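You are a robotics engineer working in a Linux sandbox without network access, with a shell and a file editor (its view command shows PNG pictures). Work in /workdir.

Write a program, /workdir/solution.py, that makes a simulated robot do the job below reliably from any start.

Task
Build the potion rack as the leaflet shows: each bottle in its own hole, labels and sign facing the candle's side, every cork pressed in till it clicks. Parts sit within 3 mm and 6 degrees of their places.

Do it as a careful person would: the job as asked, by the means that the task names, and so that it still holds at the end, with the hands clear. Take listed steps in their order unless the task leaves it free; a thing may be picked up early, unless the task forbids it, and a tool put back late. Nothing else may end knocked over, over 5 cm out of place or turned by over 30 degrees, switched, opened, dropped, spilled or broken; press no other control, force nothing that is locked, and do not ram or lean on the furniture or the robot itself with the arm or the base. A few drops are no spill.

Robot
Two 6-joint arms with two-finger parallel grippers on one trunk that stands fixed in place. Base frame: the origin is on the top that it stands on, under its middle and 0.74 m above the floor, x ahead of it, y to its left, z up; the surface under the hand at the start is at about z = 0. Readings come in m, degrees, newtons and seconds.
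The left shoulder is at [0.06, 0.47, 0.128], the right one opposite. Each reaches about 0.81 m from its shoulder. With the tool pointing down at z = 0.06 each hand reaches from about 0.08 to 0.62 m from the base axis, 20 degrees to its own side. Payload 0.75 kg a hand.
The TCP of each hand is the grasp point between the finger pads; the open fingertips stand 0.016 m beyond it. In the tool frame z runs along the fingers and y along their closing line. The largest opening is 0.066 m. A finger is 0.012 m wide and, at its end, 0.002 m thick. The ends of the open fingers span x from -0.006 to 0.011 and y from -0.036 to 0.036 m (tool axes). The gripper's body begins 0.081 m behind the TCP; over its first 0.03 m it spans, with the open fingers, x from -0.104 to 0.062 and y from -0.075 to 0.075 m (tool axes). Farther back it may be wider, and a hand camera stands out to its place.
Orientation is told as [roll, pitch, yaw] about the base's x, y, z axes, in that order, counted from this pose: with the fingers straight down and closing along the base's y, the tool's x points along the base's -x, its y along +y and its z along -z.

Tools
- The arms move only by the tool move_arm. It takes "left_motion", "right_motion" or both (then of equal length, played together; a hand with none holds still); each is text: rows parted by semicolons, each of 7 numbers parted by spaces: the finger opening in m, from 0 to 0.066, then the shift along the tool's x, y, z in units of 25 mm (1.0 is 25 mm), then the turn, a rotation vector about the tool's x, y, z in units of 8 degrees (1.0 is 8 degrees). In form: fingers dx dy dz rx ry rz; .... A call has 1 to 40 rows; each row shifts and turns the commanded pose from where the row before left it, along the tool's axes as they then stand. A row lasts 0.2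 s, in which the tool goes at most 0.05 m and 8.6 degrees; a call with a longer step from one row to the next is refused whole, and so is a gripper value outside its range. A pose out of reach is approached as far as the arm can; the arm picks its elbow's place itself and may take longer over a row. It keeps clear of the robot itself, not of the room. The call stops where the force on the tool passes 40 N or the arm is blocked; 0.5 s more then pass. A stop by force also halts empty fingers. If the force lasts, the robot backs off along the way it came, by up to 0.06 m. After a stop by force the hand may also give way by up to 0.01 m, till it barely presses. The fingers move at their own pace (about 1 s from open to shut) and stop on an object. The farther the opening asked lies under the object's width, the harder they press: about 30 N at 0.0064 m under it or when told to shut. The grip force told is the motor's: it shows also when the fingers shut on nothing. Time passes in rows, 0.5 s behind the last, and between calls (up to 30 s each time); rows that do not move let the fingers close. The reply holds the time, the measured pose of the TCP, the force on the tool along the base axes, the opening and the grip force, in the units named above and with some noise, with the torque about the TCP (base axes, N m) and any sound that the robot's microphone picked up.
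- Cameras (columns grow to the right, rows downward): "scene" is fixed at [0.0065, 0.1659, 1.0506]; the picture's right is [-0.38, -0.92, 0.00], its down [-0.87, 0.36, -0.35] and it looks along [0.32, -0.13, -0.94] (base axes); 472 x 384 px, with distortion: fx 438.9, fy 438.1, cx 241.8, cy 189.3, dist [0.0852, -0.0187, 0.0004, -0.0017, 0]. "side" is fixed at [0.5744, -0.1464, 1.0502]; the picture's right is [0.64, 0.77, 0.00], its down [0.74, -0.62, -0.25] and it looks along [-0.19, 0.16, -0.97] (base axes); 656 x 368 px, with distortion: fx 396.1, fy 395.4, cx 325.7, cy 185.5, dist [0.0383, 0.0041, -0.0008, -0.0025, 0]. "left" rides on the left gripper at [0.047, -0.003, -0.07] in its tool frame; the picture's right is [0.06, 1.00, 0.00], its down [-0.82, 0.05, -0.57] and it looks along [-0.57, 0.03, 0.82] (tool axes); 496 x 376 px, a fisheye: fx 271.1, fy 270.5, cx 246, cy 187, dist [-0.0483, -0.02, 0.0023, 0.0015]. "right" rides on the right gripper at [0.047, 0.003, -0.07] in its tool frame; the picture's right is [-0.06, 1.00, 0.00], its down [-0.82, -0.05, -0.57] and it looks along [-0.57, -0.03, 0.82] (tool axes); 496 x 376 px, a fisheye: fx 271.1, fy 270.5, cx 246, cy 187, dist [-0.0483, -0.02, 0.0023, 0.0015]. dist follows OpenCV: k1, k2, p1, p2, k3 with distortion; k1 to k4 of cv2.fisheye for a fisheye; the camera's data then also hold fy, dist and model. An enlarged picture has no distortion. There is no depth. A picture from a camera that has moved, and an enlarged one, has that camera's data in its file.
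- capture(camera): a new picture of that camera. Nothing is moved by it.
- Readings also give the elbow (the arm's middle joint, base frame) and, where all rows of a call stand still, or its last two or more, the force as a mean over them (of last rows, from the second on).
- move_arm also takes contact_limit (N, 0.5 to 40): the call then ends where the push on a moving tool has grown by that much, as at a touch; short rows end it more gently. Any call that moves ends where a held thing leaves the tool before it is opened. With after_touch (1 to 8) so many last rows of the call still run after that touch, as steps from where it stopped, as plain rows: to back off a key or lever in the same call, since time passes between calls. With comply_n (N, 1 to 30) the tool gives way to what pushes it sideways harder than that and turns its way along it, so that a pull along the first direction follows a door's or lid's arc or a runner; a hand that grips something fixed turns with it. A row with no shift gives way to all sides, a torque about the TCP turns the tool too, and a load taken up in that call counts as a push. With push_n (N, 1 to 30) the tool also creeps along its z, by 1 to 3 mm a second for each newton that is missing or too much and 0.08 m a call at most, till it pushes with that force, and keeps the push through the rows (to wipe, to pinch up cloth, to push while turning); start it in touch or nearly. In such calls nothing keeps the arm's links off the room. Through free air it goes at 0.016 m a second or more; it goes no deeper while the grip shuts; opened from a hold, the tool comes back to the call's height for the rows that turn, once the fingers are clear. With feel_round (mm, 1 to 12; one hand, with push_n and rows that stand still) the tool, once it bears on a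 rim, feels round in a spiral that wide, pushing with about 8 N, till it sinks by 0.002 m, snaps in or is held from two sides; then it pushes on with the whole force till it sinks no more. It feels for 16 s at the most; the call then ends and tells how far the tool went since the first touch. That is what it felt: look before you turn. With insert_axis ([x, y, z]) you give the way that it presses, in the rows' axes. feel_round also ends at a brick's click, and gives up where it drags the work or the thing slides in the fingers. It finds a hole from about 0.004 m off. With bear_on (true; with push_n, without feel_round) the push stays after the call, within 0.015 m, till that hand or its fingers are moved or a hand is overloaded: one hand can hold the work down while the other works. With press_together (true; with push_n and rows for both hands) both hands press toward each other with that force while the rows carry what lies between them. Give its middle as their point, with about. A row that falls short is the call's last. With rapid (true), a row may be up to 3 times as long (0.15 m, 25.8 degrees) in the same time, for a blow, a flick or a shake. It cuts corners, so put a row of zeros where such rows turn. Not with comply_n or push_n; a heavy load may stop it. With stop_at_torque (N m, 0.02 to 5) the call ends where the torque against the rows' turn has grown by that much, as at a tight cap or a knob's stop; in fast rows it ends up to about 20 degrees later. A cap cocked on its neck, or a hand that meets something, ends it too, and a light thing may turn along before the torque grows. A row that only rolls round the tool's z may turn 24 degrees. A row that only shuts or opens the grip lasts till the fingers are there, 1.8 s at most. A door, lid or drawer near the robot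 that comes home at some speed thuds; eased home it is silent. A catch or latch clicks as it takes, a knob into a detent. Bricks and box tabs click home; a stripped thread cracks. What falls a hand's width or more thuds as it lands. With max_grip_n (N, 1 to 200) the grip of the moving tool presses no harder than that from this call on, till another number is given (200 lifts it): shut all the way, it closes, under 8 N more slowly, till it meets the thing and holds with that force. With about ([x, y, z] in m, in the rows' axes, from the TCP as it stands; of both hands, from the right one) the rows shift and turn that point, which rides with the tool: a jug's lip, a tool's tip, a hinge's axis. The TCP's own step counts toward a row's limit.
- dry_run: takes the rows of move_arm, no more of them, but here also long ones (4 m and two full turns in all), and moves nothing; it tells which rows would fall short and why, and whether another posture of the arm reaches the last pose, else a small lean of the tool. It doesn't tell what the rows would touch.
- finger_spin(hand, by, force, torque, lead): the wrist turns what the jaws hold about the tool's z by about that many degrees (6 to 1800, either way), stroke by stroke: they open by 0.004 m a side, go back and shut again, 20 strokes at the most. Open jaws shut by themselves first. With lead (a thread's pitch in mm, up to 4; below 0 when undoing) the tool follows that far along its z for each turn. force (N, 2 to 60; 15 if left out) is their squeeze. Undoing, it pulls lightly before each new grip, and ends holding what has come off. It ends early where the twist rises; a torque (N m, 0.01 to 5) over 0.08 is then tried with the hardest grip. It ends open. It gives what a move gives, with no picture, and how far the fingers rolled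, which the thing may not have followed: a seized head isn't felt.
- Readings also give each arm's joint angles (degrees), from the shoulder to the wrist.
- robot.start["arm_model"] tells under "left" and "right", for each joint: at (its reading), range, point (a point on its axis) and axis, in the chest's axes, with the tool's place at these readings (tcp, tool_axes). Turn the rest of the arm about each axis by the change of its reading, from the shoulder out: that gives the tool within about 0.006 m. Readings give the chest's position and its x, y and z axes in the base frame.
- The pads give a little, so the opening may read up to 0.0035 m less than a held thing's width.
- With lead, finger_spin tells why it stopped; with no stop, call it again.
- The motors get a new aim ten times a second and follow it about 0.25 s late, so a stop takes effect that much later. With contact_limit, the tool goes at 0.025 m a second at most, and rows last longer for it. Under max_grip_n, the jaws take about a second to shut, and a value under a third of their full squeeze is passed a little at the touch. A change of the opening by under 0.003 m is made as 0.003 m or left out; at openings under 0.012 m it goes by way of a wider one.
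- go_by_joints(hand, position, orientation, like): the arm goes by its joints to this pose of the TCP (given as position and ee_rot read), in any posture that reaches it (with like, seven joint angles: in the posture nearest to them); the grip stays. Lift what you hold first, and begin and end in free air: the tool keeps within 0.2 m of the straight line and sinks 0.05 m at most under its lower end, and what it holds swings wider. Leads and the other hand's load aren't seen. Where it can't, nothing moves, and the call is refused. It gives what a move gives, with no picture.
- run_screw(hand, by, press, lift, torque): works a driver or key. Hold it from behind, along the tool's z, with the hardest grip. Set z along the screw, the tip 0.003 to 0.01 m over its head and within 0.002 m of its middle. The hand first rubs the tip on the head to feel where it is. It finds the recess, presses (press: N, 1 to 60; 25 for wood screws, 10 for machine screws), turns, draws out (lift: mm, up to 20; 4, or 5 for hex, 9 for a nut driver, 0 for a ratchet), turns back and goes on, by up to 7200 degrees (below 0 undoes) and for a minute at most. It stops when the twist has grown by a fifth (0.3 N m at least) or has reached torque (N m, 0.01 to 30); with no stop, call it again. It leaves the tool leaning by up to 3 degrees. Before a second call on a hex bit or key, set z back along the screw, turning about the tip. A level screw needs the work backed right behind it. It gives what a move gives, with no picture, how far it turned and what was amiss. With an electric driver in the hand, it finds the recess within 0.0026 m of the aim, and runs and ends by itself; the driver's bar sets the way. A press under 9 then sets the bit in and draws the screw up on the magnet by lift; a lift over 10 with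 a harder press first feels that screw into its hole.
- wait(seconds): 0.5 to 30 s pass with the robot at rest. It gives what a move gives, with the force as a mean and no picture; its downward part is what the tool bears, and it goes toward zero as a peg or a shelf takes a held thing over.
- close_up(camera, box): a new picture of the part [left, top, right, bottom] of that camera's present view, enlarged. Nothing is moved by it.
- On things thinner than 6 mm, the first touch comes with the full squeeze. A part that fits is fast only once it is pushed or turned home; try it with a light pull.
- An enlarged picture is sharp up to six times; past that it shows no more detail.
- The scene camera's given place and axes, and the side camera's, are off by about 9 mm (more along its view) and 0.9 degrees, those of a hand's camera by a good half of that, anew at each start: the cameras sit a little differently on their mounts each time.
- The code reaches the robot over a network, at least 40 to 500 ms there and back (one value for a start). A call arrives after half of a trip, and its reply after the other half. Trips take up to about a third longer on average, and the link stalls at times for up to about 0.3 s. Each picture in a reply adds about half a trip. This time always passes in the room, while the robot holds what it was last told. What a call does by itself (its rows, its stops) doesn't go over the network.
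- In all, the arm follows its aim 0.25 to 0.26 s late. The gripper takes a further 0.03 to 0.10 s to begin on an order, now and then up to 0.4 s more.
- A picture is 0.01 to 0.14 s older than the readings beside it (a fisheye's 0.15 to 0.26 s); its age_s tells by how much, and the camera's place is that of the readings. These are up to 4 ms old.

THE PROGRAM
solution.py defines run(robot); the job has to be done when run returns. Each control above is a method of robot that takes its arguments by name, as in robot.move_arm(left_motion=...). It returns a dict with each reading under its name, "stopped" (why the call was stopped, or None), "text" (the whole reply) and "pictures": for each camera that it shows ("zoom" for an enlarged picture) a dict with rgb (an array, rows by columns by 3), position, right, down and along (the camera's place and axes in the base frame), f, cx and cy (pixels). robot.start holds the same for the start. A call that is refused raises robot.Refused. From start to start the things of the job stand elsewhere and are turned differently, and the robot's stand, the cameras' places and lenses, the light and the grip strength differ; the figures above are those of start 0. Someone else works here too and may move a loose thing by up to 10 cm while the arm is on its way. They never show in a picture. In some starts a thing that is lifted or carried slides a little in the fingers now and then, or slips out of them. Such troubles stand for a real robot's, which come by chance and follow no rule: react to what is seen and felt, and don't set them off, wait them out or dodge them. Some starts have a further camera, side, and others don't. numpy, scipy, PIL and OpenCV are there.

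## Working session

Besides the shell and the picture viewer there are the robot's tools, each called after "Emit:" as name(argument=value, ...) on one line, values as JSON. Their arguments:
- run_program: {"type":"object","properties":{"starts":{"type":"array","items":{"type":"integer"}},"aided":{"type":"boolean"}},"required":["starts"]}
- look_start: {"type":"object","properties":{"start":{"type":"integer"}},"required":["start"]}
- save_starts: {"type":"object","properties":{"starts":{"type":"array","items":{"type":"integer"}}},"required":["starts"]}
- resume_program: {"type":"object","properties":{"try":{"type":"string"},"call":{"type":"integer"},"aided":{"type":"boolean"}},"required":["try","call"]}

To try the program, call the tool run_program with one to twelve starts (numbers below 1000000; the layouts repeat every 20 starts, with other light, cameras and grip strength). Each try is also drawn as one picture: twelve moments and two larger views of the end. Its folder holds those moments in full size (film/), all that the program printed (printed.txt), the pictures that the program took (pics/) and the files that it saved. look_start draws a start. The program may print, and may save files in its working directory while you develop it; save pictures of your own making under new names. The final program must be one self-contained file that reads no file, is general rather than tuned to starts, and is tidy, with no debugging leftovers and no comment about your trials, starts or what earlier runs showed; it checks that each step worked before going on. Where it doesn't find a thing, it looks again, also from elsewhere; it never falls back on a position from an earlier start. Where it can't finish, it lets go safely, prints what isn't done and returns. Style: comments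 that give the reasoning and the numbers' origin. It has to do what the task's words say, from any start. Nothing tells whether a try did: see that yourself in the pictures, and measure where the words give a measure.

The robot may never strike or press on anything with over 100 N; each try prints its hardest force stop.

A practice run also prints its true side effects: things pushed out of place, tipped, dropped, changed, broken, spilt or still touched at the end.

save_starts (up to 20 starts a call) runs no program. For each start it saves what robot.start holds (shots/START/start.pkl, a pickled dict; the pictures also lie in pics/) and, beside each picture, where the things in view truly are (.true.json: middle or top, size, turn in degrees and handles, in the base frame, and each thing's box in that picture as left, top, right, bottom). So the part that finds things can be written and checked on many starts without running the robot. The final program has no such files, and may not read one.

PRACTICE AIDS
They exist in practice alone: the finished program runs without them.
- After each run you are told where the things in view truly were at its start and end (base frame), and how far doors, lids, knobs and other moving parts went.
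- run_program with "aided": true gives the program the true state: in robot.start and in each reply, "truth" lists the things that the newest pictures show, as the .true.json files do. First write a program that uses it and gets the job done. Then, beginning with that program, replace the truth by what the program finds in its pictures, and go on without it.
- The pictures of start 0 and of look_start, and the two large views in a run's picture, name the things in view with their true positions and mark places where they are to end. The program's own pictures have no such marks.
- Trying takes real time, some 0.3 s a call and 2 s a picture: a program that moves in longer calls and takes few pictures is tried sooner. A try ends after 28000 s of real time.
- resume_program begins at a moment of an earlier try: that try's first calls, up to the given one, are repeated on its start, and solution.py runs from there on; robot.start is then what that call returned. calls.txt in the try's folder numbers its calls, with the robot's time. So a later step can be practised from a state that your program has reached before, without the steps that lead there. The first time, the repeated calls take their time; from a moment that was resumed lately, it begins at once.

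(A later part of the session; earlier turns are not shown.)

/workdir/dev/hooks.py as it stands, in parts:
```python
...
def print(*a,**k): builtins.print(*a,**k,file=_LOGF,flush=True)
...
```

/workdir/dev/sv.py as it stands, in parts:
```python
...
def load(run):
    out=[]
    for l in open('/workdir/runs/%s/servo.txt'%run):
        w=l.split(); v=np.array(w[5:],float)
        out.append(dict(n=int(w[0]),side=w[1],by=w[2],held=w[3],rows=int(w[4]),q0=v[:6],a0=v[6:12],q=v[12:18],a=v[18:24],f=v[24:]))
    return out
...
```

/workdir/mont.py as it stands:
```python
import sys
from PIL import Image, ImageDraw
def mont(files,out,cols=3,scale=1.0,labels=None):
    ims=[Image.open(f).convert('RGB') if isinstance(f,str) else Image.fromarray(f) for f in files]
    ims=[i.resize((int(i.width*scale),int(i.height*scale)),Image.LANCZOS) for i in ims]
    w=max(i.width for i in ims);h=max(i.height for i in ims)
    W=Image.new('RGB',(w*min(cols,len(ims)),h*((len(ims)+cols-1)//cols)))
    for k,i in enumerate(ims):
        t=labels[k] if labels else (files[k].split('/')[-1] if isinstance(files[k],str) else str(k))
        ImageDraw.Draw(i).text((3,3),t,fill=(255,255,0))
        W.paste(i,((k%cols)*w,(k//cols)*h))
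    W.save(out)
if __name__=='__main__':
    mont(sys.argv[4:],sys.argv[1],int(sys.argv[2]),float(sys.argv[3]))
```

```bash
cd /workdir && cat src/75_hands.py src/80_job.py
```

```text
# ------------------------------------------------------------------ measuring what is held and where it goes

def pictures_of(arm, points, margin):
    """One enlarged picture of the points, or one of each end if they spread far along the rack."""
    y = points[:, 1] - points[:, 1].mean()
    groups = [points[y < -0.04], points[y > 0.04]] if np.ptp(y) > 0.18 else [points]
    return [arm.look(group, margin) for group in groups]


def witnessed(bench, arm, points, margin):
    """The other hand's pictures of the points if it is watching, posed as this arm reckons."""
    other = bench.other(arm)
    views = [] if other.witnessing is None else pictures_of(other, points, margin + 0.006)
    for view in views:
        view.T = other.witnessing @ view.T
    return views


def post_witness(bench, arm, rack):
    """A flat part shows only its edge to the hand that holds it, so the other hand looks at its face. The rack, as
    this arm sees it, ties the two cameras together."""
    other = bench.other(arm)
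    if other.witnessing is None:
        vantage = bench.vantage(apply(arm.T @ arm.hold, EZ * 0.015), 0.3, (40, 50, 60), lambda sight: 8 * abs(sight @ arm.T[:3, 1]))
        if vantage is None:
            return
        bench.stand_at(vantage)
    other.witnessing = rack @ inv(find_rack(bench, other))


def squared(hold, grasp):
    """A part's pose in the tool frame, once the flat pads have drawn it to their middle and turned it to face them."""
    G = hold @ grasp.T @ shift(*PINCH)
    return pose(turn(np.cross(G[:3, 1], EY)) @ G[:3, :3], G[:3, 3] * (1, 0, 1)) @ inv(G) @ hold


def measure_hold(bench, arm, views=None):
    """Find how the part sits in the fingers. Mostly it has stayed as it was or slid down a little; between the pads it
    can also swivel, but hardly turn otherwise."""
    part, points = arm.held, apply(arm.T @ arm.hold, arm.held.shape.points)
    views = witnessed(bench, arm, points, 0.008) + (views or pictures_of(arm, points, 0.008))
    if not arm.grips(arm.grasp.width):
        raise Failure("the " + part.name + " has left the fingers")
    T, pinch, screens = arm.T @ squared(arm.hold, arm.grasp), arm.T @ shift(*PINCH), bench.screens(views, part)
    rolls = (0, -3, 3, -6, 6) if part.kind is SHELF_KIND else (0,)      # the pads touch only its 4 mm edges
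    cov = about(spread([0.25 + max(rolls) / 5, 1, 0.2], [0.8, 0.3, 0.8]), pinch, T) + spread(0, [0, 0, 2])
    fit = max((Fit(part.shape, pinch @ pose(rot("x", roll)) @ inv(pinch) @ T, cov, views, screens, widest=8)
               for roll in rolls), key=lambda fit: fit.score)
    if fit.support < 0.85:
        slid = [pinch @ pose(rot("y", lean), EZ * z * MM) @ inv(pinch) @ T
                for lean in (0, -6, 6, -14, 14, -25, 25) for z in (0, -4, 4, -8, 8, -13, 13)]
        other = locate(part.shape, T, about(spread([0.25, 3, 0.2], [2, 0.3, 2]), pinch, T), views, screens, slid, 5)
        if other.score > fit.score + 0.08 and other.length_found() > fit.length_found():
            fit = other
    snap(fit, 'hold ' + part.name)
    print('   hold', part.name, round(fit.support, 2), round(fit.score, 2), fmt(gap(inv(arm.T) @ fit.T, inv(arm.T) @ T)), arm.opening)
    arm.hold = inv(arm.T) @ fit.T
    return fit.score


def find_rack(bench, arm, views=()):
    """The plinth's pose as this arm sees it now, from all that has been built on it."""
    placed, rack = [p for p in bench.parts if p.placed], Shape().add(PLINTH)
    for p in placed:
        rack.add(p.shape, p.place)
    views = [arm.look(apply(bench.plinth, rack.done().points), 0.01), *views]
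    screens = bench.screens(views, *placed)
    fit = locate(rack, bench.plinth, spread([0.15, 0.15, 0.35], 1.5), views, screens)
    if fit.support < 0.6:
        fit = max(fit, locate(rack, bench.plinth, spread([0.15, 0.15, 3], [10, 6, 1.5]), views, screens), key=lambda f: f.score)
    snap(fit, 'rack')
    print('   rack', arm.side, round(fit.support, 2), fmt(gap(fit.T, bench.plinth)))
    if fit.support < 0.4:
        raise Failure("the rack is not to be seen")
    # The parts have a few mm of play, so the plinth alone has the last word.
    plinth = Fit(PLINTH, fit.T, spread([0.1, 0.1, 0.3], [1.5, 1.5, 0.3]), views, screens + [(p.shape, fit.T @ p.place) for p in placed], widest=6)
    print('   plinth', round(plinth.support, 2), fmt(gap(plinth.T, fit.T))[2:])
    if plinth.support <= 0.8:
        return fit.T
    bench.follow(plinth.T)
    return plinth.T


def sight_place(bench, arm, witness):
    """Measure the hold, and the held part's place as this arm sees it now. Also tells by how much the parts that
    take it have shifted its mouth, since they have some play."""
    part = arm.held
    foot = apply(raised(bench.place_of(part), part.kind.entry), part.shape.points[part.shape.points[:, 2] < 0.012])
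    views = pictures_of(arm, np.r_[apply(arm.T @ arm.hold, part.shape.points), foot], 0.015)
    rack, offsets = find_rack(bench, arm, views), []
    if witness:
        post_witness(bench, arm, rack)
        views = pictures_of(arm, np.r_[apply(arm.T @ arm.hold, part.shape.points), foot], 0.015)
    measure_hold(bench, arm, views)
    views = views + witnessed(bench, arm, foot, 0.02) * bool(part.hosts)
    for host in part.hosts:
        T, mouth = rack @ host.place, EZ * (part.place[2, 3] + part.kind.entry - host.place[2, 3])
        play = spread([1.2 if host.kind is END_KIND else 0.3, 0.4, 0.5], [0.8, 1.0, 0.3])
        fit = locate(host.shape, T, play, views, bench.screens(views, host))
        offsets += [apply(fit.T, mouth) - apply(T, mouth)] * bool(fit.support > 0.55)
        snap(fit, 'host ' + host.name)
        print('   host', host.name, round(fit.support, 2), (1000 * (apply(fit.T, mouth) - apply(T, mouth))).round(2))
    return rack @ part.place, shift(*np.mean(offsets or [np.zeros(3)], axis=0))


def measure_placed(bench, arm, part):
    """Measure a part that should be in its place; gives its pose and its place as this arm sees them."""
    points = apply(bench.place_of(part), part.shape.points)
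    views = pictures_of(arm, points, 0.015)
    rack = find_rack(bench, arm, views)
    views, T = witnessed(bench, arm, points, 0.01) + views, rack @ part.place
    fit = locate(part.shape, T, spread(1.5, 1.5), views, bench.screens(views, part))
    off = apply(fit.T, part.shape.middle) - apply(T, part.shape.middle)
    snap(fit, 'check ' + part.name)
    print('   CHECK', part.name, round(fit.support, 2), round(fit.score, 2), fmt(gap(fit.T, T))[:3], (off * 1000).round(1))
    part.T = bench.plinth @ inv(rack) @ fit.T
    if fit.score < 0.45:
        part.lose()
        raise Failure("the " + part.name + " is not in its place")
    return fit.T, T


def sits(bench, part):
    """Whether a part is within about two thirds of the 3 mm and 6 degrees allowed."""
    off = inv(bench.place_of(part)) @ part.T
    turned = tilt_of(off) if part.kind.round else min(degrees_between(off, T) for T in part.turns)
    return np.linalg.norm(apply(off, part.shape.middle) - part.shape.middle) < 2.2 * MM and turned < 4


# ------------------------------------------------------------------ picking up and setting down

WRIGGLES = [pose(rot("z", 2)), shift(y=2 * MM), shift(x=2 * MM), pose(rot("x", 2)), pose(rot("z", 4))]


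def is_engaged(bench, part):
    """Whether a part's foot is already in what takes it."""
    off = (inv(bench.place_of(part)) @ part.T)[:3, 3]
    return math.hypot(*off[:2]) < 4 * MM and off[2] < part.kind.entry - 2 * MM and tilt_of(part.T) < 20


def pick(bench, move, part):
    arm, grasp = move.arm, move.grasp
    part.T, back = move.start.T, standoff(part, grasp)
    arm.grip = move.start.opening
    bench.travel(arm, part.T @ grasp.T @ shift(z=-back))
    refind(bench, arm, part)
    if distance_between(part.T, move.start.T) > 6 * MM or degrees_between(part.T, move.start.T) > 8:
        raise Failure("the " + part.name + " has moved")
    T = part.T @ grasp.T
    must(arm.move(T @ shift(z=0.012 - back)))
    stopped = arm.move(T, 0.008)
    e = gap(arm.T, T)
    if not stopped and distance_between(arm.T, T) < 7 * MM:
        arm.steer(PINCH, apply(T, PINCH), 1.2 * MM, 1.2 * MM)
    print('   at grasp', fmt(e), arm.count, fmt(gap(arm.T, T)))
    if distance_between(arm.T, T) < 4 * MM:
        arm.fingers(0)
    if not arm.grips(grasp.width) or arm.grip > 0:
        print('   missed', arm.opening)
        let_go(arm, move.start.opening, back)
        raise Failure("the fingers missed the " + part.name)
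    arm.held, arm.grasp, arm.hold, arm.regrip = part, grasp, squared(inv(arm.T) @ part.T, grasp), False
    if not is_engaged(bench, part):
        must(arm.move(raised(arm.T, 0.035), 0.008))
        measure_hold(bench, arm)
        part.T = arm.T @ arm.hold


def let_go(arm, opening, back):
    arm.fingers(opening)
    if arm.held:
        arm.held.T, arm.held = arm.T @ arm.hold, None
    must(arm.move(arm.T @ shift(z=-back), 0.008))


def lower(arm, hold, T, depth):
    """Line what is held (hold is its pose in the tool frame) up over a pose, then lower it by the shoulder alone,
    which keeps it on a known arc. Tells how far below the pose it got."""
    q = arm.joints_for(T @ inv(hold)) + (0, 1.2, 0, 0, 0, 0)
    must(arm.drive([arm.q + (q - arm.q) * t for t in (0.25, 0.5, 0.75, 1)]))
    arm.line_up(hold[:3, 3], T[:3, 3], 0.4 * MM, 2.5 * MM)
    print('      lined', arm.count, end='')
    return sink(arm, hold, T, depth)


def sink(arm, hold, T, depth):
    """Go on down till it is that deep or bears on something. The arm yields about 1 mm a newton, so stopping when
    it lags by 5 mm keeps the touch light."""
    tip, log = hold[:3, 3], []
    lever = np.linalg.norm(arm.levers(tip, arm.q)[:, 1])
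    while True:
        log.append(fmt(gap(arm.T @ hold, T))[3:].round(1))
        lag, sunk = arm.q[1] + arm.trail[0, 1] - arm.backward(arm.aim)[1], T[2, 3] - apply(arm.T, tip)[2]
        if sunk > depth or lag * lever > 5 * MM:
            print('      sink', *log, arm.force)
            return sunk
        must(arm.push_joints([0, -3 * MM / lever, 0, 0, 0, 0], 2))


def wriggle(arm, step):
    pivot, aim = shift(*apply(arm.aim, arm.hold[:3, 3])), arm.aim
    aside = pivot @ step @ inv(pivot) @ aim
    print('      wriggle')
    must(arm.play([aside, aside, blend(aim, aside, -1), blend(aim, aside, -1), aim]))


def try_mouth(arm, mouth):
    """How deep the held part goes into the mouth of its place. If it is caught a little way in, it is wriggled,
    since pulling it out would lift what it is caught in; but not one that would only turn in the fingers."""
    depth = 4.5 * MM
    sunk = lower(arm, arm.hold, mouth, depth)
    for step in WRIGGLES * (not arm.held.kind.round and arm.held.kind is not SHELF_KIND):
        if 0.9 * MM < sunk < depth:
            wriggle(arm, step)
            sunk = sink(arm, arm.hold, mouth, depth)
    return sunk


def hover(arm, mouth):
    must(arm.move(raised(arm.T, mouth[2, 3] + HOVER - (arm.T @ arm.hold)[2, 3]), 0.006))


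def thread(bench, arm, turned):
    """Get the held part into the mouth of its place; gives the place and the mouth's shift as this arm sees them.
    The arm strays by about as much as the parts have play, so it may take some light tries."""
    part, planned = arm.held, arm.hold
    foot = part.shape.points[part.shape.points[:, 2] < 0.5 * MM]
    for again in range(2 if part.kind.round else 4):
        place, aside = sight_place(bench, arm, part.kind.flat or again and part.kind is not SHELF_KIND)
        if degrees_between(squared(arm.hold, arm.grasp), squared(planned, arm.grasp)) > 6 or distance_between(arm.hold, planned) > 8 * MM:
            raise Failure("the " + part.name + " has shifted in the fingers")
        mouth = raised(aside @ place @ turned, part.kind.entry)
        for y in np.array([0, -0.6, 0.6]) * MM:
            if try_mouth(arm, shift(y=y) @ mouth) > 2.8 * MM:
                clear = measure_hold(bench, arm) > 0.6
                print('   in', fmt(gap(arm.T @ arm.hold, mouth)))
                if clear and apply(arm.T @ arm.hold, foot)[:, 2].max() < mouth[2, 3] - 2.5 * MM:
                    return place, aside
                break
        hover(arm, mouth)
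        if degrees_between(arm.hold, squared(arm.hold, arm.grasp)) > 2:
            # Caught at one end, the shelf has rolled in the fingers. Set down beside its slots, it rolls back.
            print('   LEVEL')
            arm.hold = squared(arm.hold, arm.grasp)
            lower(arm, arm.hold, shift(y=3.5 * MM) @ mouth, 4.5 * MM)
            hover(arm, mouth)
    arm.regrip = True
    raise Failure("the " + part.name + " does not go in")


def seat(arm, goal):
    """Take a threaded part down to its place, in stretches short enough to keep the push light if it jams."""
    wriggles = list(WRIGGLES)
    for T in line(arm.T, goal @ inv(arm.hold), 0.015, 90):
        must(arm.move(T, 0.005, free=False))
        while arm.T[2, 3] - T[2, 3] > 4 * MM and wriggles:
            wriggle(arm, wriggles.pop(0))
        if arm.T[2, 3] - T[2, 3] > 4 * MM:
            raise Failure("the " + arm.held.name + " jams")
    print('   down', fmt(gap(arm.T @ arm.hold, goal)), arm.force)
    arm.steer(PINCH, apply(goal @ inv(arm.hold), PINCH), 0.8 * MM, 2 * MM)
    print('   down', arm.count, fmt(gap(arm.T @ arm.hold, goal)), arm.force)


def set_in(bench, move):
    arm, part = move.arm, move.arm.held
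    turned = inv(bench.place_of(part)) @ move.end.T
    if is_engaged(bench, part):
        place, aside = sight_place(bench, arm, part.kind.flat)
    else:
        bench.travel(arm, raised(move.end.T, part.kind.entry + HOVER) @ inv(arm.hold))
        place, aside = thread(bench, arm, turned)
    seat(arm, (aside @ place if part.kind is CORK_KIND else place) @ turned)      # the others draw their hosts along
    let_go(arm, move.end.opening, standoff(part, move.grasp))
    measure_placed(bench, arm, part)
    if part.kind is not CORK_KIND:
        if not sits(bench, part):
            raise Failure("the " + part.name + " does not sit in its place")
        part.T, part.placed = bench.place_of(part), True


def is_plugged(bench, part):
    """Whether a part is a cork that stands straight in its bottle's neck. Unpressed, it stands 1.2 mm proud."""
    return part.kind is CORK_KIND and is_engaged(bench, part) and tilt_of(part.T) < 8 and (
        part.T[2, 3] < bench.place_of(part)[2, 3] + 3.5 * MM)


def press_home(bench, part):
    """Press a cork in with the shut fingertips till it clicks, which takes about 20 N. Held by its sides, it would
    slide in the fingers."""
    top, obstacles, options = part.T @ shift(z=CORK.points[:, 2].max()), bench.obstacles(None, part), []
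    for arm, yaw, lean in itertools.product(bench.arms, range(0, 360, 15), LEANS[:5]):
        R = rot("zy", yaw, lean) @ DOWN
        T = pose(R, top[:3, 3] - R @ TIPS)
        cost = arm.strain(T) + arm.strain(raised(T, 0.05)) + abs(lean) / 8 + distance_between(T, arm.T)
        if cost < math.inf:
            options.append((cost + degrees_between(T, arm.T) / 300 + 9 * ramp(obstacles.hand(T, 0), 8 * MM, 0), arm, T))
    _, arm, T = min(options, key=lambda option: option[0])
    print('press', arm.side, round(_, 2), round(180 - tilt_of(T)))
    arm.grip = 0.035
    bench.travel(arm, raised(T, 0.045))
    top = shift(*apply(measure_placed(bench, arm, part)[0], EZ * CORK.points[:, 2].max()))
    if not is_plugged(bench, part):
        raise Failure("the " + part.name + " is not straight in the neck")
    arm.fingers(0)
    try:
        if lower(arm, pose(T[:3, :3].T, TIPS), top, 4 * MM) > 4 * MM:
            raise Failure("the fingertips missed the " + part.name)
        for _ in range(16):
            print('      ', ((apply(arm.T, TIPS) - top[:3, 3]) * 1000).round(1), arm.force, (arm.backward(arm.aim) - arm.q).round(2))
            part.placed = "snap" in arm.reply.get("heard", "")
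            if part.placed or arm.force[2] > 35:        # the robot stops by itself at 40 N
                break
            must(arm.bear_down(TIPS, top[:3, 3], 3))
    finally:
        arm.move(raised(arm.T, 0.045), 0.008)
    if not part.placed:
        arm.shunned.append(T)
        raise Failure("the " + part.name + " did not click")
    part.T = bench.place_of(part)


def put_down(bench, move):
    arm, part = move.arm, move.arm.held
    bench.travel(arm, raised(move.end.T, HOVER) @ inv(arm.hold))
    measure_hold(bench, arm)
    lower(arm, arm.hold, move.end.T, 4 * MM)
    let_go(arm, move.end.opening, standoff(part, move.grasp))
    part.T = move.end.T
    refind(bench, arm, part)

# ------------------------------------------------------------------ the job

def advance(bench, part):
    """Take a part one move nearer to its place."""
    if not bench.holder(part):
        if is_plugged(bench, part):
            return press_home(bench, part)
        if part.colour:
            read_label(bench, part)
        move = next_move(bench, part)
        with move.arm.trying(move.start.T @ move.grasp.T):
            pick(bench, move, part)
    move = next_move(bench, part)
    with move.arm.trying(move.end.T @ move.grasp.T):
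        (set_in if move.final else put_down)(bench, move)


def recover(bench):
    """Bring the record of what is where in line with what the fingers hold."""
    for arm in bench.arms:
        arm.note(arm.robot.wait(seconds=0.5))
        if arm.held:
            arm.held.T = arm.T @ arm.hold
            if not arm.grips(arm.grasp.width):
                arm.held.lose()
                arm.held = None


def allot_corks(bench):
    """The corks are all alike: each bottle gets the one that lies most on its own side."""
    corks = [part for part in bench.parts if part.kind is CORK_KIND]
    for cork, T in zip(corks, sorted((cork.T for cork in corks), key=lambda T: 1 if T is None else -T[1, 3])):
        cork.T = T


def fit_part(bench, part):
    for _ in range(14):
        if part.T is None:
            search(bench, bench.plinth[:3, 3] if part.last_seen is None else part.last_seen)
        if part.T is None:
            raise Failure("the " + part.name + " is not to be found")
        try:
            advance(bench, part)
        except Failure as failure:
            say('  FAIL', part.name, SPY[0].n, str(failure)[:100])
            recover(bench)
        if part.placed:
            return
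    raise Failure("the " + part.name + " could not be set in its place")


def build(bench):
    for part in bench.parts:
        if not part.placed:
            fit_part(bench, part)
            checkpoint(bench, part.name.replace(' ', '_'))


def prepare(bench):
    for arm in bench.arms:
        arm.sync()
        bench.go(arm, arm.home)
    calibrate(bench)
    checkpoint(bench, 'calibrated')
    search(bench, bench.plinth[:3, 3])
    allot_corks(bench)
    checkpoint(bench, 'found')


def lay_aside(bench, arm):
    """Set what is held down on the freest spot of the board, as it hangs in the fingers."""
    part, T = arm.held, arm.T @ arm.hold
    spots, room = free_spots(bench, part)
    points = apply(T, part.shape.points)
    foot = np.r_[points[:, :2].mean(0), points[:, 2].min()]
    poses = [shift(*spot - foot) @ T for spot in spots]
    T = poses[np.argmin(arm.strain(poses @ inv(arm.hold)) - 200 * room)]
    bench.travel(arm, raised(T, HOVER) @ inv(arm.hold))
    lower(arm, arm.hold, T, 4 * MM)
    let_go(arm, 0.066, standoff(part, arm.grasp))


def park(bench):
    """Leave the hands empty and clear of the work."""
    for arm in sorted(bench.arms, key=lambda arm: not arm.held):
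        try:
            if arm.held:
                lay_aside(bench, arm)
            bench.go(arm, arm.home)
        except Failure as failure:
            say("The", arm.side, "hand is not parked:", failure)
            arm.move(raised(arm.T, 0.1))


def run(robot):
    SPY[0] = robot = Spy(robot)
    bench = Bench(robot)
    try:
        prepare(bench)
        build(bench)
    except (Failure, robot.Refused) as failure:
        say("Stopped:", failure)
        say("Not done:", ", ".join(part.name for part in bench.parts if not part.placed) or "everything")
    park(bench)
    verdict(bench)
```

```bash
cd /workdir && cat src/10_math.py src/30_parts.py dev/hooks.py dev/ed.py; cat dev/lib.py; cat dev/e18.py; cat ov.py
```

```text
import collections
import contextlib
import copy
import functools
import itertools
import math

import cv2
import numpy as np
from scipy.spatial import ConvexHull
from scipy.spatial.transform import Rotation

MM = 0.001
EX, EY, EZ = np.eye(3)
DOWN = np.diag([-1.0, 1.0, -1.0])       # the tool's axes at roll = pitch = yaw = 0


# ------------------------------------------------------------------ poses (4 x 4 matrices)

def rot(axes, *degrees):
    """Turns about the named axes, each as the turns before have left it."""
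    R = np.eye(3)
    for axis, angle in zip(axes, degrees):
        c, s = math.cos(math.radians(angle)), math.sin(math.radians(angle))
        R = R @ (((1, 0, 0), (0, c, -s), (0, s, c)) if axis == "x" else
                 ((c, 0, s), (0, 1, 0), (-s, 0, c)) if axis == "y" else ((c, -s, 0), (s, c, 0), (0, 0, 1)))
    return R


def turn(vector):
    return cv2.Rodrigues(np.array(vector, float))[0]


def rotvec(R):
    return Rotation.from_matrix(R).as_rotvec()


def unit(v):
    return v / np.maximum(np.linalg.norm(v, axis=-1, keepdims=True), 1e-12)


def pose(R=np.eye(3), p=(0, 0, 0)):
    T = np.eye(4)
    T[:3, :3], T[:3, 3] = R, p
    return T


def shift(x=0.0, y=0.0, z=0.0):
    return pose(p=(x, y, z))


def inv(T):
    return pose(T[:3, :3].T, -T[:3, :3].T @ T[:3, 3])


def apply(T, points):
    return np.asarray(points, float) @ T[:3, :3].T + T[:3, 3]


def nudge(T, d):
    """T turned by d[:3] about its own origin and shifted by d[3:], both in the outer frame's axes."""
    return pose(turn(d[:3]) @ T[:3, :3], T[:3, 3] + d[3:])


def gap(A, B):
    """The d with nudge(B, d) == A."""
    return np.r_[rotvec(A[:3, :3] @ B[:3, :3].T), A[:3, 3] - B[:3, 3]]


def blend(A, B, t):
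    return nudge(A, gap(B, A) * t)


def skew(v):
    return np.array([[0, -v[2], v[1]], [v[2], 0, -v[0]], [-v[1], v[0], 0]])


def spread(degrees, mm):
    """A pose covariance from standard deviations: one or three for the turn, one or three for the shift."""
    return np.diag(np.r_[np.radians(degrees) * np.ones(3), np.multiply(mm, MM) * np.ones(3)] ** 2)


def about(cov, pivot, T):
    """A covariance given at the origin and in the axes of the pose pivot, as that of a thing at T fixed to it."""
    A = np.eye(6)
    A[3:, :3] = -skew(T[:3, 3] - pivot[:3, 3])
    A = A @ np.kron(np.eye(2), pivot[:3, :3])
    return A @ cov @ A.T


def tilt_of(T):
    """Degrees between a pose's z and the vertical."""
    return np.degrees(np.arccos(np.clip(T[2, 2], -1, 1)))


def raised(T, height):
    return shift(z=height) @ T


def degrees_between(A, B):
    return np.degrees(np.linalg.norm(gap(A, B)[:3]))


def distance_between(A, B):
    return np.linalg.norm(A[:3, 3] - B[:3, 3])


def line(A, B, step, degrees):
    """Poses from just after A up to B, no farther apart than that."""
    count = max(1, math.ceil(max(distance_between(A, B) / step, degrees_between(A, B) / degrees)))
    return [blend(A, B, (i + 1) / count) for i in range(count)]

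# ------------------------------------------------------------------ the kit (mm, measured in enlarged pictures)
# Every part's frame is that of its place in the finished rack: z up, x away from the candle's side, the origin in
# the middle of the underside. The plinth's and the board's origins lie in their top faces.

def block(half_x, half_y, z0, z1, x=0.0, y=0.0):
    return np.concatenate([np.c_[rect(half_x, half_y, x, y), [z] * 4] for z in (z0, z1)])


def plinth_shape():
    s = Shape("slate").solid(block(42, 118, -13, 0))
    for outline in (rect(42, 118), rect(18.2, 3.2, 12, 97)[::-1], rect(18.2, 3.2, 12, -97)[::-1],
                    circle(8.3, -29, -62)[::-1]):
        s.face(outline, 0)
    return s.done()


def shelf_shape():
    s = Shape("orange").plate(rect(27, 108), 0, 4, solid=False)
    holes = [(3.4, -97)] + [(15.5, y) for y in (-69, -23, 23, 69)] + [(3.4, 97)]
    for half, y in holes:
        s.plate(rect(15.5, half, 0, y)[::-1], 0, 4, solid=False)
    sides = [-108] + [y + k * half for half, y in holes for k in (-1, 1)] + [108]
    for a, b in zip(sides[::2], sides[1::2]):
        s.solid(block(16, (b - a) / 2, 0, 4, 0, (a + b) / 2))
    for x in (-21.25, 21.25):
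        s.solid(block(5.75, 108, 0, 4, x))
    return s.done()


def upright_plate(tone, half, pieces, thickness, axes):
    """A flat part on edge, from the right half of its outline and the stretches of that which span convex pieces."""
    s, half = Shape(tone), np.array(half, float)
    s.plate(mirrored(half), -thickness / 2, thickness / 2, axes, solid=False)
    for piece in pieces:
        outline = mirrored(half[piece])
        s.solid(np.concatenate([np.c_[outline, [k * thickness / 2] * len(outline)] @ axes for k in (-1, 1)]))
    return s.done()


def end_shape():
    half = [(16.3, 0), (18, 1.7), (18, 9), (27, 9), (27, 27), (15.3, 27), (10.4, 117), (6.4, 123), (2.4, 118),
            (2.4, 107)]
    return upright_plate("black", half, ([0, 1, 2], [3, 4], [5, 6, 7]), 6, np.array([EX, EZ, -EY]))


def sign_shape():
    half = [(91.7, 0), (93.5, 2.5), (93.5, 6), (100.5, 6), (100.5, 2.5), (102.3, 0), (108, 0), (108, 24), (41, 38)]
    return upright_plate("purple", half, ([0, 2], [2, 6, 7, 8]), 4, np.array([EY, EZ, EX]))


def bottle_shape():
    body = np.r_[block(14.9, 13.7, 1.2, 52.4), block(13.7, 14.9, 1.2, 52.4), block(13.7, 13.7, 0, 53.6)]
    s = Shape().pebble(body).lathe(11.3, 53.6, 8.8, 57, rims=(False, False)).lathe(8.8, 57, 8.8, 63.4, rims=(False, False))
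    return s.lathe(10, 63.4, 10, 66).face(circle(6.1)[::-1], 66).done()


def cork_shape():
    return Shape().lathe(6.2, 0.4, 6.2, 8.1, rims=(True, False)).lathe(9.45, 8.1, 9.45, 18.6).done()


def candle_shape():
    flame = np.concatenate([np.c_[circle(r)[::2], [z] * 16] for r, z in ((0.8, 43.3), (3.3, 49.3), (0.4, 60))])
    return Shape().lathe(8, 0.2, 8, 43.3).pebble(flame).done()


def board_shape():
    return Shape().solid(block(165, 330, -8, 0)).face(rect(165, 330), 0).done()


# A finger's sections as (z, x from, x to, y from, y to) in the tool frame, y counted from half the opening.
FINGER = ((-81, -22, 22, 3, 24), (-48, -29, 29, 5, 24), (-20, -15.25, 14.8, 3.6, 18), (16, -2.2, 7.8, 0, 1.7))


def finger_sections(opening):
    return [[np.c_[rect((x1 - x0) / 2, (y1 - y0) / 2, (x0 + x1) / 2, side * ((y0 + y1) / 2 + opening / MM / 2)), [z] * 4]
             for z, x0, x1, y0, y1 in FINGER] for side in (1, -1)]


def fingers_shape(opening):
    s = Shape("black").solid(block(30, 75, -102, -81))         # the rail
    for base, root, middle, tip in finger_sections(opening):
        s.solid(np.r_[base, root, middle]).solid(np.r_[middle, tip]).loft(middle, tip, rims=(False, True))
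    return s.done()


PLINTH, SHELF, END, SIGN, BOARD = plinth_shape(), shelf_shape(), end_shape(), sign_shape(), board_shape()
BOTTLE, CORK, CANDLE = bottle_shape(), cork_shape(), candle_shape()
COLOURS = ("green", "purple", "red", "blue")
BOARD_TOP, PLINTH_TOP = 8 * MM, 21 * MM
BOARD_RGB = np.array([150.0, 100.0, 60.0])
# Where the kit is laid out on its board, from the middle of the plinth's top.
BOARD_AT, SHELF_AT, SIGN_AT = shift(0.02, 0, -0.013), shift(-0.098, 0, -0.005), shift(0.135, 0, -0.013)
END_AT = {side: shift(0.125, 0.29 * side, -0.013) for side in (1, -1)}
import pickle, os, time
np.set_printoptions(precision=3,suppress=True,linewidth=200)
import builtins
_LOGF=open('log.txt','w')
def print(*a,**k): builtins.print(*a,**k,file=_LOGF,flush=True)
def say(*a):
    if 'FAIL' not in a[0]: builtins.print(*a)
    print(*a)
def fmt(d): return np.r_[np.degrees(d[:3]),d[3:]*1000].round(2)
class Spy:
    def __init__(s,robot,n=0): s.r=robot; s.n=n; s.start=robot.start; s.Refused=robot.Refused; s.truth={}; s.last=robot.start; n,s.n=s.n,0; s.watch(robot.start); s.n=n
    def watch(s,r):
        if 'left_position' in r: s.tcp=[np.array(r[k+'_position']) for k in('left','right')]
        for t in r.get('truth') or []:
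            if re.search('shirt|napkin|cloth|towel',t['name']) or 'centre' not in t: continue
            c=np.array(t['centre']); old=s.truth.setdefault(t['name'],[])
            if min([np.linalg.norm(c-p) for p in s.__dict__.get('tcp',[])]+[9])<0.09 and c[2]>0.03: continue
            if not any(np.linalg.norm(c-o)<0.004 for o in old):
                old.append(c)
                if s.n>0: print('   [%d] TRUTH'%s.n,t['name'],(c*1000).round().tolist(),t['yaw'],t['tilt'])
    def __getattr__(s,name):
        def call(**k):
            if s.n>2000: raise RuntimeError('too many calls')
            r=getattr(s.r,name)(**k); s.n+=1; s.last=s.last if name=='dry_run' else r
            if name=='dry_run': print('   [%d] dry'%s.n,r['text'][:30],'no clear' in r['text']); return r
            s.watch(r)
            if r.get('stopped'): print('   [%d] STOP %s'%(s.n,r['stopped'][:150]))
            snd=[l for l in r['text'].split('\n') if not re.match(r'(clock|left|right|chest|[0-9.]+ times|taken)',l) and l.strip() and l!=r.get('stopped')]
            if snd: print('   [%d]'%s.n,str(snd)[:200])
            return r
        return call
SPY=[None]; FITS=[]
def draw(view,fits,label=''):
    im=np.clip(view.rgb,0,255).astype('u1').copy()
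    for f in fits:
        k=0
        for o in f.outlines:
            if o.view is view:
                for p,ok in zip(view.project(apply(f.T,o.local)),f.found[k:k+len(o)]):
                    cv2.circle(im,tuple((p*8).astype(int).tolist()),7,(0,255,0) if ok else (255,0,255),-1,cv2.LINE_AA,3)
            k+=len(o)
    cv2.putText(im,label,(4,16),0,.55,(255,255,0),1,cv2.LINE_AA)
    return im
def snap(fit,label,view=None):
    os.makedirs('ov',exist_ok=True); FITS.append(0)
    v=view or (fit.outlines[0].view if fit.outlines else None)
    if v is not None: cv2.imwrite('ov/%03d_%s.jpg'%(SPY[0].n,label.replace(' ','_')),draw(v,[fit] if fit else [],'%d %s %.2f'%(SPY[0].n,label,fit.support if fit else 0))[...,::-1])
def truth(name,near=None):
    tr=[t for t in (SPY[0].last.get('truth') or []) if name in t['name']]
    if near is not None: tr=sorted(tr,key=lambda t:np.linalg.norm(np.array(t['centre'])-near))[:1]
    return [(t['centre'],t['yaw'],t['tilt']) for t in tr]
def state_of(b):
    return dict(n=SPY[0].n,plinth=b.plinth,arms=[{k:(v.name if k=='held' and v is not None else tuple(v) if k=='grasp' and v is not None else v) for k,v in a.__dict__.items() if k not in('robot','calibration')} for a in b.arms],
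        parts=[{k:v for k,v in p.__dict__.items() if k not in('kind','shape','hosts','place','turns')} for p in b.parts],extra=getattr(b,'extra',None))
def checkpoint(b,name):
    pickle.dump(state_of(b),open('ck_%s.pkl'%name,'wb')); print('CHECKPOINT',name,'call',SPY[0].n)
def restore(robot,path):
    S=pickle.load(open(path,'rb')); SPY[0]=robot=Spy(robot,S['n']); b=Bench.__new__(Bench); b.lay_out(S['plinth']); b.arms=[]; b.extra=S['extra']
    for p,d in zip(b.parts,S['parts']): p.__dict__.update(d)
    for d in S['arms']:
        a=Arm.__new__(Arm); a.shunned=[]; a.regrip=False; a.__dict__.update(d); a.robot=robot; a.grasp=Grasp(*d['grasp']) if d.get('grasp') else None; a.held=([p for p in b.parts if p.name==d['held']]+[None])[0]; b.arms.append(a)
    return b
def part(b,name): return [p for p in b.parts if p.name==name][0]
def said(a): return ' | '.join(l for l in a.reply['text'].split('\n') if not re.match(r'(clock|left_|right_|chest)',l))[:300]
import re
_locate=locate; LOG=[]
def _name(s):
    for n,x in dict(PLINTH=PLINTH,SHELF=SHELF,END=END,SIGN=SIGN,CORK=CORK,CANDLE=CANDLE,BOARD=BOARD,BOTTLE=BOTTLE).items():
        if s is x: return n
    return s.__dict__
def locate(shape,guess,cov,views,others=(),starts=None,keep=3):
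    f=_locate(shape,guess,cov,views,others,starts,keep)
    if not isinstance(_name(shape),str) and len(shape.edges)>2000 or shape is KIT: return f
    os.makedirs('log',exist_ok=True); LOG.append(0); import sys
    pickle.dump(dict(n=SPY[0].n,by=sys._getframe(1).f_code.co_name,shape=_name(shape),guess=guess,cov=cov,views=[(v.picture,v.T,v.white,v.scale) for v in views],others=[(_name(s),T) for s,T in others],starts=starts,keep=keep,T=f.T,support=f.support),open('log/%04d_%03d.pkl'%(len(LOG),SPY[0].n),'wb'))
    return f

def profiled(f):
    def run(robot):
        import cProfile,pstats; p=cProfile.Profile()
        try: p.runcall(f,robot)
        finally: pstats.Stats(p,stream=open('prof.txt','w')).sort_stats('cumtime').print_stats(45)
    return run

def guarded(f):
    def run(robot):
        import traceback
        try: f(robot)
        except Exception as e:
            print(traceback.format_exc()); say('CRASH',repr(e)[:200],[(x.name,x.lineno) for x in traceback.extract_tb(e.__traceback__)[-4:]])
    return run

def verdict(b):
    if not SPY[0].start.get('truth'): return
    tr={}
    for cam in('scene','left','right'):
        for t in SPY[0].capture(camera=cam).get('truth') or []:
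            if 'centre' in t: tr[t['name'],tuple(t['centre'])]=t
    pl=[t for t in tr.values() if 'plinth' in t['name']]
    P=pose(rot('z',pl[0]['yaw']+90),np.r_[pl[0]['centre'][:2],0.021]) if pl else b.plinth; out=[]; bad=0
    for p in b.parts:
        c=apply(P@p.place,p.shape.middle); ts=[t for t in tr.values() if p.kind.name in t['name']]
        if not ts: out.append(p.name[:3]+' unseen'); continue
        t=min(ts,key=lambda t:np.linalg.norm(t['centre']-c)); d=np.linalg.norm(t['centre']-c)*1000; yaw=0 if p.kind.round else abs((t['yaw']+90+180)%360-180)
        bad+=d>3 or t['tilt']>6 or yaw>6
        out.append('%s %.1f/%d/%d'%(p.name[:3],d,t['tilt'],yaw))
    say('VERDICT','BAD' if bad else 'ok',SPY[0].n,round(time.process_time())); print(' '.join(out))

_play=Arm.play; _SERVO=open('servo.txt','w')
def _logged(self,aims,grip=None,**o):
    import sys
    q0,a0=self.q.copy(),self.backward(self.aim); r=_play(self,aims,grip,**o); f=sys._getframe(1)
    builtins.print(SPY[0].n,self.side,'/'.join(x.f_code.co_name for x in(f.f_back.f_back,f.f_back,f)),self.held.kind.name if self.held else '-',len(aims),*np.r_[q0,a0,self.q,self.backward(self.aim),self.force].round(3),file=_SERVO,flush=True)
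    return r
Arm.play=_logged
def sub(f,a,b,n=1):
    f='/workdir/'+f; s=open(f).read(); assert a in s,(f,a[:80]); open(f,'w').write(s.replace(a,b) if n==0 else s.replace(a,b,n))
def cut(f,a,b,new):
    """replace from marker a up to (not including) marker b (None = end)"""
    f='/workdir/'+f; s=open(f).read(); i=s.index(a); j=len(s) if b is None else s.index(b,i+1); open(f,'w').write(s[:i]+new+s[j:])
import glob,pickle,json,sys,os
sys.path.insert(0,'/workdir')
import numpy as np
np.set_printoptions(precision=4,suppress=True,linewidth=200)
for _f in sorted(glob.glob('/workdir/src/*.py')): exec(compile(open(_f).read(),_f,'exec'))
from mont import mont
def campose(c): return pose(np.array([c['right'],c['down'],c['along']]).T,c['position'])
def draw(view,fits,scale=1):
    im=np.clip(view.rgb,0,255).astype('u1').copy()
    if scale!=1: im=cv2.resize(im,None,fx=scale,fy=scale,interpolation=cv2.INTER_CUBIC)
    for f in fits:
        k=0
        for o in f.outlines:
            if o.view is view:
                for p,ok in zip(view.project(apply(f.T,o.local)),f.found[k:k+len(o)]):
                    cv2.circle(im,tuple(((p+.5)*scale*8-4).astype(int).tolist()),8,(0,255,0) if ok else (255,0,255),-1,cv2.LINE_AA,3)
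            k+=len(o)
    return im
class FakeRobot:
    def __init__(s,start): s.start=start
def mkview(arm,q,opening,pic):
    v=View(pic,arm.model(q)@arm.mount(),arm.white); v.q,v.opening,v.mount,v.picture=q,opening,arm.mount(),pic; return v
def fmt(d): return np.r_[np.degrees(d[:3]),d[3:]*1000].round(2)
def loadpic(f):
    from PIL import Image
    d=json.load(open(f.replace('.png','.json'))); d['rgb']=np.array(Image.open(f).convert('RGB')); return d
def loadarm(ck,i):
    S=pickle.load(open(ck,'rb')); a=Arm.__new__(Arm); a.__dict__.update(S['arms'][i]); return a,S
def _shape(n):
    if isinstance(n,str): return BOTTLE if n in COLOURS else globals()[n]
    s=Shape(); s.__dict__.update(n); return s
def loadlog(run,pred=lambda d:True):
    out=[]
    for f in sorted(glob.glob('/workdir/runs/%s/log/*.pkl'%run)):
        d=pickle.load(open(f,'rb')); d['name']=d['shape'] if isinstance(d['shape'],str) else 'other'
        if pred(d):
            d['shape']=_shape(d['shape']); d['views']=[View(*v) for v in d['views']]; d['others']=[(_shape(n),T) for n,T in d['others']]; out.append(d)
    return out
def unpk(t):
    v=View(*t[:4]); v.opening,v.mount,v.side=t[4:7]; return v
def loadsurvey(pat):
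    d=pickle.load(open(sorted(glob.glob('/workdir/runs/%s/survey.pkl'%pat))[-1],'rb')); d['tiles']=[(p,unpk(t)) for p,t in d['tiles']]; d['zooms']=[(p,unpk(t)) for p,t in d['zooms']]; return d
def u8(v): return np.clip(v.rgb,0,255).astype('u1')
def loadbench(ck):
    S=pickle.load(open(ck,'rb')); b=Bench.__new__(Bench); b.lay_out(S['plinth']); b.arms=[]; b.extra=S['extra']
    for p,d in zip(b.parts,S['parts']): p.__dict__.update(d)
    for d in S['arms']:
        a=Arm.__new__(Arm); a.shunned=[]; a.regrip=False; a.reaches=lambda T:True; a.__dict__.update(d); a.grasp=Grasp(*d['grasp']) if d.get('grasp') else None; a.held=([p for p in b.parts if p.name==d['held']]+[None])[0]; b.arms.append(a)
    return b
CK={}
def run(robot):
    s=int(os.getcwd().split('start')[-1]); b=restore(robot,'/workdir/runs/%s_start%d/ck_%s.pkl'%(CK[s][0],s,CK[s][1]))
    for p in b.parts:
        if not p.placed:
            fit_part(b,p); checkpoint(b,p.name.replace(' ', '_'))
            if p.name==CK[s][2]: break
    park(b); verdict(b)
CK={14:('056','left_end','shelf'),15:('056','left_end','shelf'),19:('056','left_end','shelf'),12:('056','red_bottle','blue bottle')}
import sys,glob
from mont import mont
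d=(glob.glob('/workdir/runs/'+sys.argv[1]) or sorted(glob.glob('/workdir/runs/%s*'%sys.argv[1])))[-1]
import re
fs=[f for f in sorted(glob.glob(d+'/ov/*.jpg'),key=lambda f:int(f.split('/')[-1].split('_')[0])) if len(sys.argv)<5 or re.search(sys.argv[4],f.split('/')[-1])]
if len(sys.argv)>5: fs=eval('fs[%s]'%sys.argv[5])
print(len(fs)); mont(fs,'/workdir/pics/m.png',int(sys.argv[2]),float(sys.argv[3]),['']*len(fs))
```

```bash
cd /workdir && ls runs | tail -30; grep -v "^   cal\|tone" runs/064_start39/log.txt | tail -50 | cut -c1-260
```

```text
055_start9
056_start1
056_start11
056_start12
056_start13
056_start14
056_start15
056_start16
056_start17
056_start18
056_start19
057_start0
058_start0
059_start0
060_start0
061_start0
062_start12
063_start15
064_start22
064_start23
064_start24
064_start25
064_start26
064_start28
064_start29
064_start30
064_start32
064_start34
064_start35
064_start39
   [848] dry every row is in reach False
   [849] dry every row is in reach False
   [850] dry every row is in reach False
   [851] dry every row is in reach False
   [852] dry every row is in reach False
   [853] dry every row is in reach False
   [854] dry every row is in reach False
   [855] dry every row is in reach False
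   [856] dry every row is in reach False
   [857] dry every row is in reach False
   [858] dry every row is in reach False
   [859] dry every row is in reach False
   [860] dry every row is in reach False
   [861] dry every row is in reach False
   [862] dry every row is in reach False
   [863] dry every row is in reach False
   [864] dry every row is in reach False
   [865] dry every row is in reach False
   [866] dry every row is in reach False
plan candle 30.6 [('right', [-0.0, 90.0], 0.0, 0.0, [187.0, -259.0, 16.0], 90), ('right', [-0.0, -52.0], 2.1, 2.3, [217.0, -259.0, 8.0], 0), ('right', [-0.0, -20.0], 0.4, 1.3, [258.0, -125.0, 12.0], 0)]
   [868] TRUTH potions sign [297.0, -65.0, 132.0] -90.0 0
   pre candle 0.86 0.69 213 [ 1.8   0.16 -0.81 -0.11  1.21 -1.02]
   at grasp [ 0.32  0.11 -0.   -1.    1.56  0.81] 2 [ 0.51  0.2  -0.01 -0.27  0.02 -0.78]
   [876] TRUTH resin candle [362.0, -436.0, 14.0] 56.0 118
   hold candle 0.45 0.42 [ 0.01  6.57  0.32  0.23 -1.06 -7.92] 0.0151
  FAIL candle 879 no hand can bring the candle to its place
  FAIL candle 881 no hand can bring the candle to its place
  FAIL candle 883 no hand can bring the candle to its place
  FAIL candle 885 no hand can bring the candle to its place
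  FAIL candle 887 no hand can bring the candle to its place
  FAIL candle 889 no hand can bring the candle to its place
  FAIL candle 891 no hand can bring the candle to its place
  FAIL candle 893 no hand can bring the candle to its place
  FAIL candle 895 no hand can bring the candle to its place
  FAIL candle 897 no hand can bring the candle to its place
  FAIL candle 899 no hand can bring the candle to its place
  FAIL candle 901 no hand can bring the candle to its place
  FAIL candle 903 no hand can bring the candle to its place
  FAIL candle 905 no hand can bring the candle to its place
Stopped: the candle could not be set in its place
Not done: candle
   [909] TRUTH resin candle [188.0, -318.0, 24.0] 68.0 122
   [915] TRUTH resin candle [187.0, -319.0, 20.0] 64.0 114
   [917] STOP stopped in row 1 (right hand): the force on the tool passed its limit at 41 N (the readings are from after the stop); the commanded pose is now the me
   [917] ['stops so far: 1, the hardest at 41 N']
The right hand is not parked: stopped in row 1 (right hand): the force on the tool passed its limit at 41 N (the readings are from after the stop); the commanded pose is now the measured one
   [918] ['stops so far: 1, the hardest at 41 N']
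   [919] ['stops so far: 1, the hardest at 41 N']
VERDICT BAD 922 68
rig 0.5/0/0 lef 1.1/0/0 she 1.0/0/0 gre 1.4/0/0 pur 1.0/0/0 red 0.0/0/1 blu 1.0/0/0 cor 1.5/0/0 cor 1.1/0/0 cor 0.5/0/0 cor 1.1/0/0 sig 0.0/0/0 can 220.1/115/0
```

```bash
cd /workdir && grep -v "^   cal\|tone\|dry" runs/064_start39/log.txt | grep -n "candle" | head -20 | cut -c1-300; cat runs/064_start39/printed.txt | tail -20; python3 ov.py 064_start39 3 0.7 candle
```

```text
26:   inspect candle flame 0.72 1.0 [ 363.8 -438.     9. ] 88
331:plan candle 30.6 [('right', [-0.0, 90.0], 0.0, 0.0, [187.0, -259.0, 16.0], 90), ('right', [-0.0, -52.0], 2.1, 2.3, [217.0, -259.0, 8.0], 0), ('right', [-0.0, -20.0], 0.4, 1.3, [258.0, -125.0, 12.0], 0)]
333:   pre candle 0.86 0.69 213 [ 1.8   0.16 -0.81 -0.11  1.21 -1.02]
335:   [876] TRUTH resin candle [362.0, -436.0, 14.0] 56.0 118
336:   hold candle 0.45 0.42 [ 0.01  6.57  0.32  0.23 -1.06 -7.92] 0.0151
337:  FAIL candle 879 no hand can bring the candle to its place
338:  FAIL candle 881 no hand can bring the candle to its place
339:  FAIL candle 883 no hand can bring the candle to its place
340:  FAIL candle 885 no hand can bring the candle to its place
341:  FAIL candle 887 no hand can bring the candle to its place
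342:  FAIL candle 889 no hand can bring the candle to its place
343:  FAIL candle 891 no hand can bring the candle to its place
344:  FAIL candle 893 no hand can bring the candle to its place
345:  FAIL candle 895 no hand can bring the candle to its place
346:  FAIL candle 897 no hand can bring the candle to its place
347:  FAIL candle 899 no hand can bring the candle to its place
348:  FAIL candle 901 no hand can bring the candle to its place
349:  FAIL candle 903 no hand can bring the candle to its place
350:  FAIL candle 905 no hand can bring the candle to its place
351:Stopped: the candle could not be set in its place
Stopped: the candle could not be set in its place
Not done: candle
The right hand is not parked: stopped in row 1 (right hand): the force on the tool passed its limit at 41 N (the readings are from after the stop); the commanded pose is now the measured one
VERDICT BAD 922 68
3
```

View /workdir/pics/m.png

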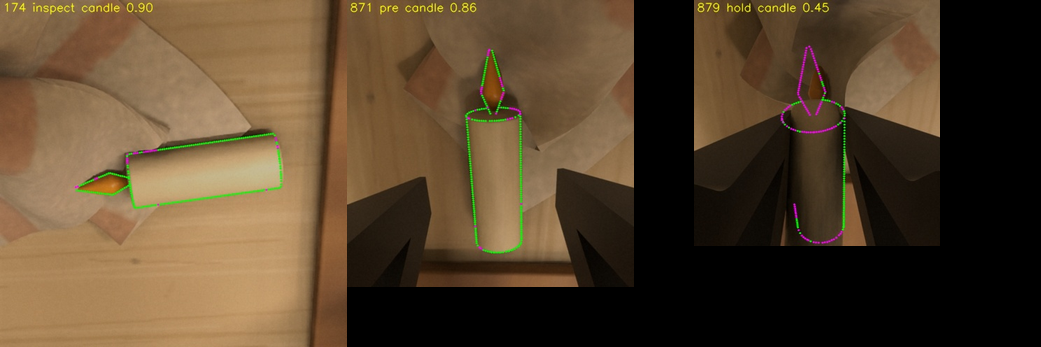

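```bash
cd /workdir && ls shots | head -50; python3 - <<'E'
import json,glob
for s in range(20):
    f=glob.glob('/workdir/shots/%d/pics/*scene*.true.json'%s)
    if not f: continue
    d=json.load(open(f[0]))
    d=d if isinstance(d,list) else d.get('things',d)
    out=[]
    for t in d:
        if any(k in t['name'] for k in('shirt','napkin','cloth','towel')): out.append(str({k:v for k,v in t.items() if k not in('box',)})[:420])
    print(s,*out,sep='\n   ') if s in (0,19) else None
E
```

```text
0
1
10
11
12
13
14
15
16
17
18
19
2
3
4
5
6
7
8
9
0
19
```

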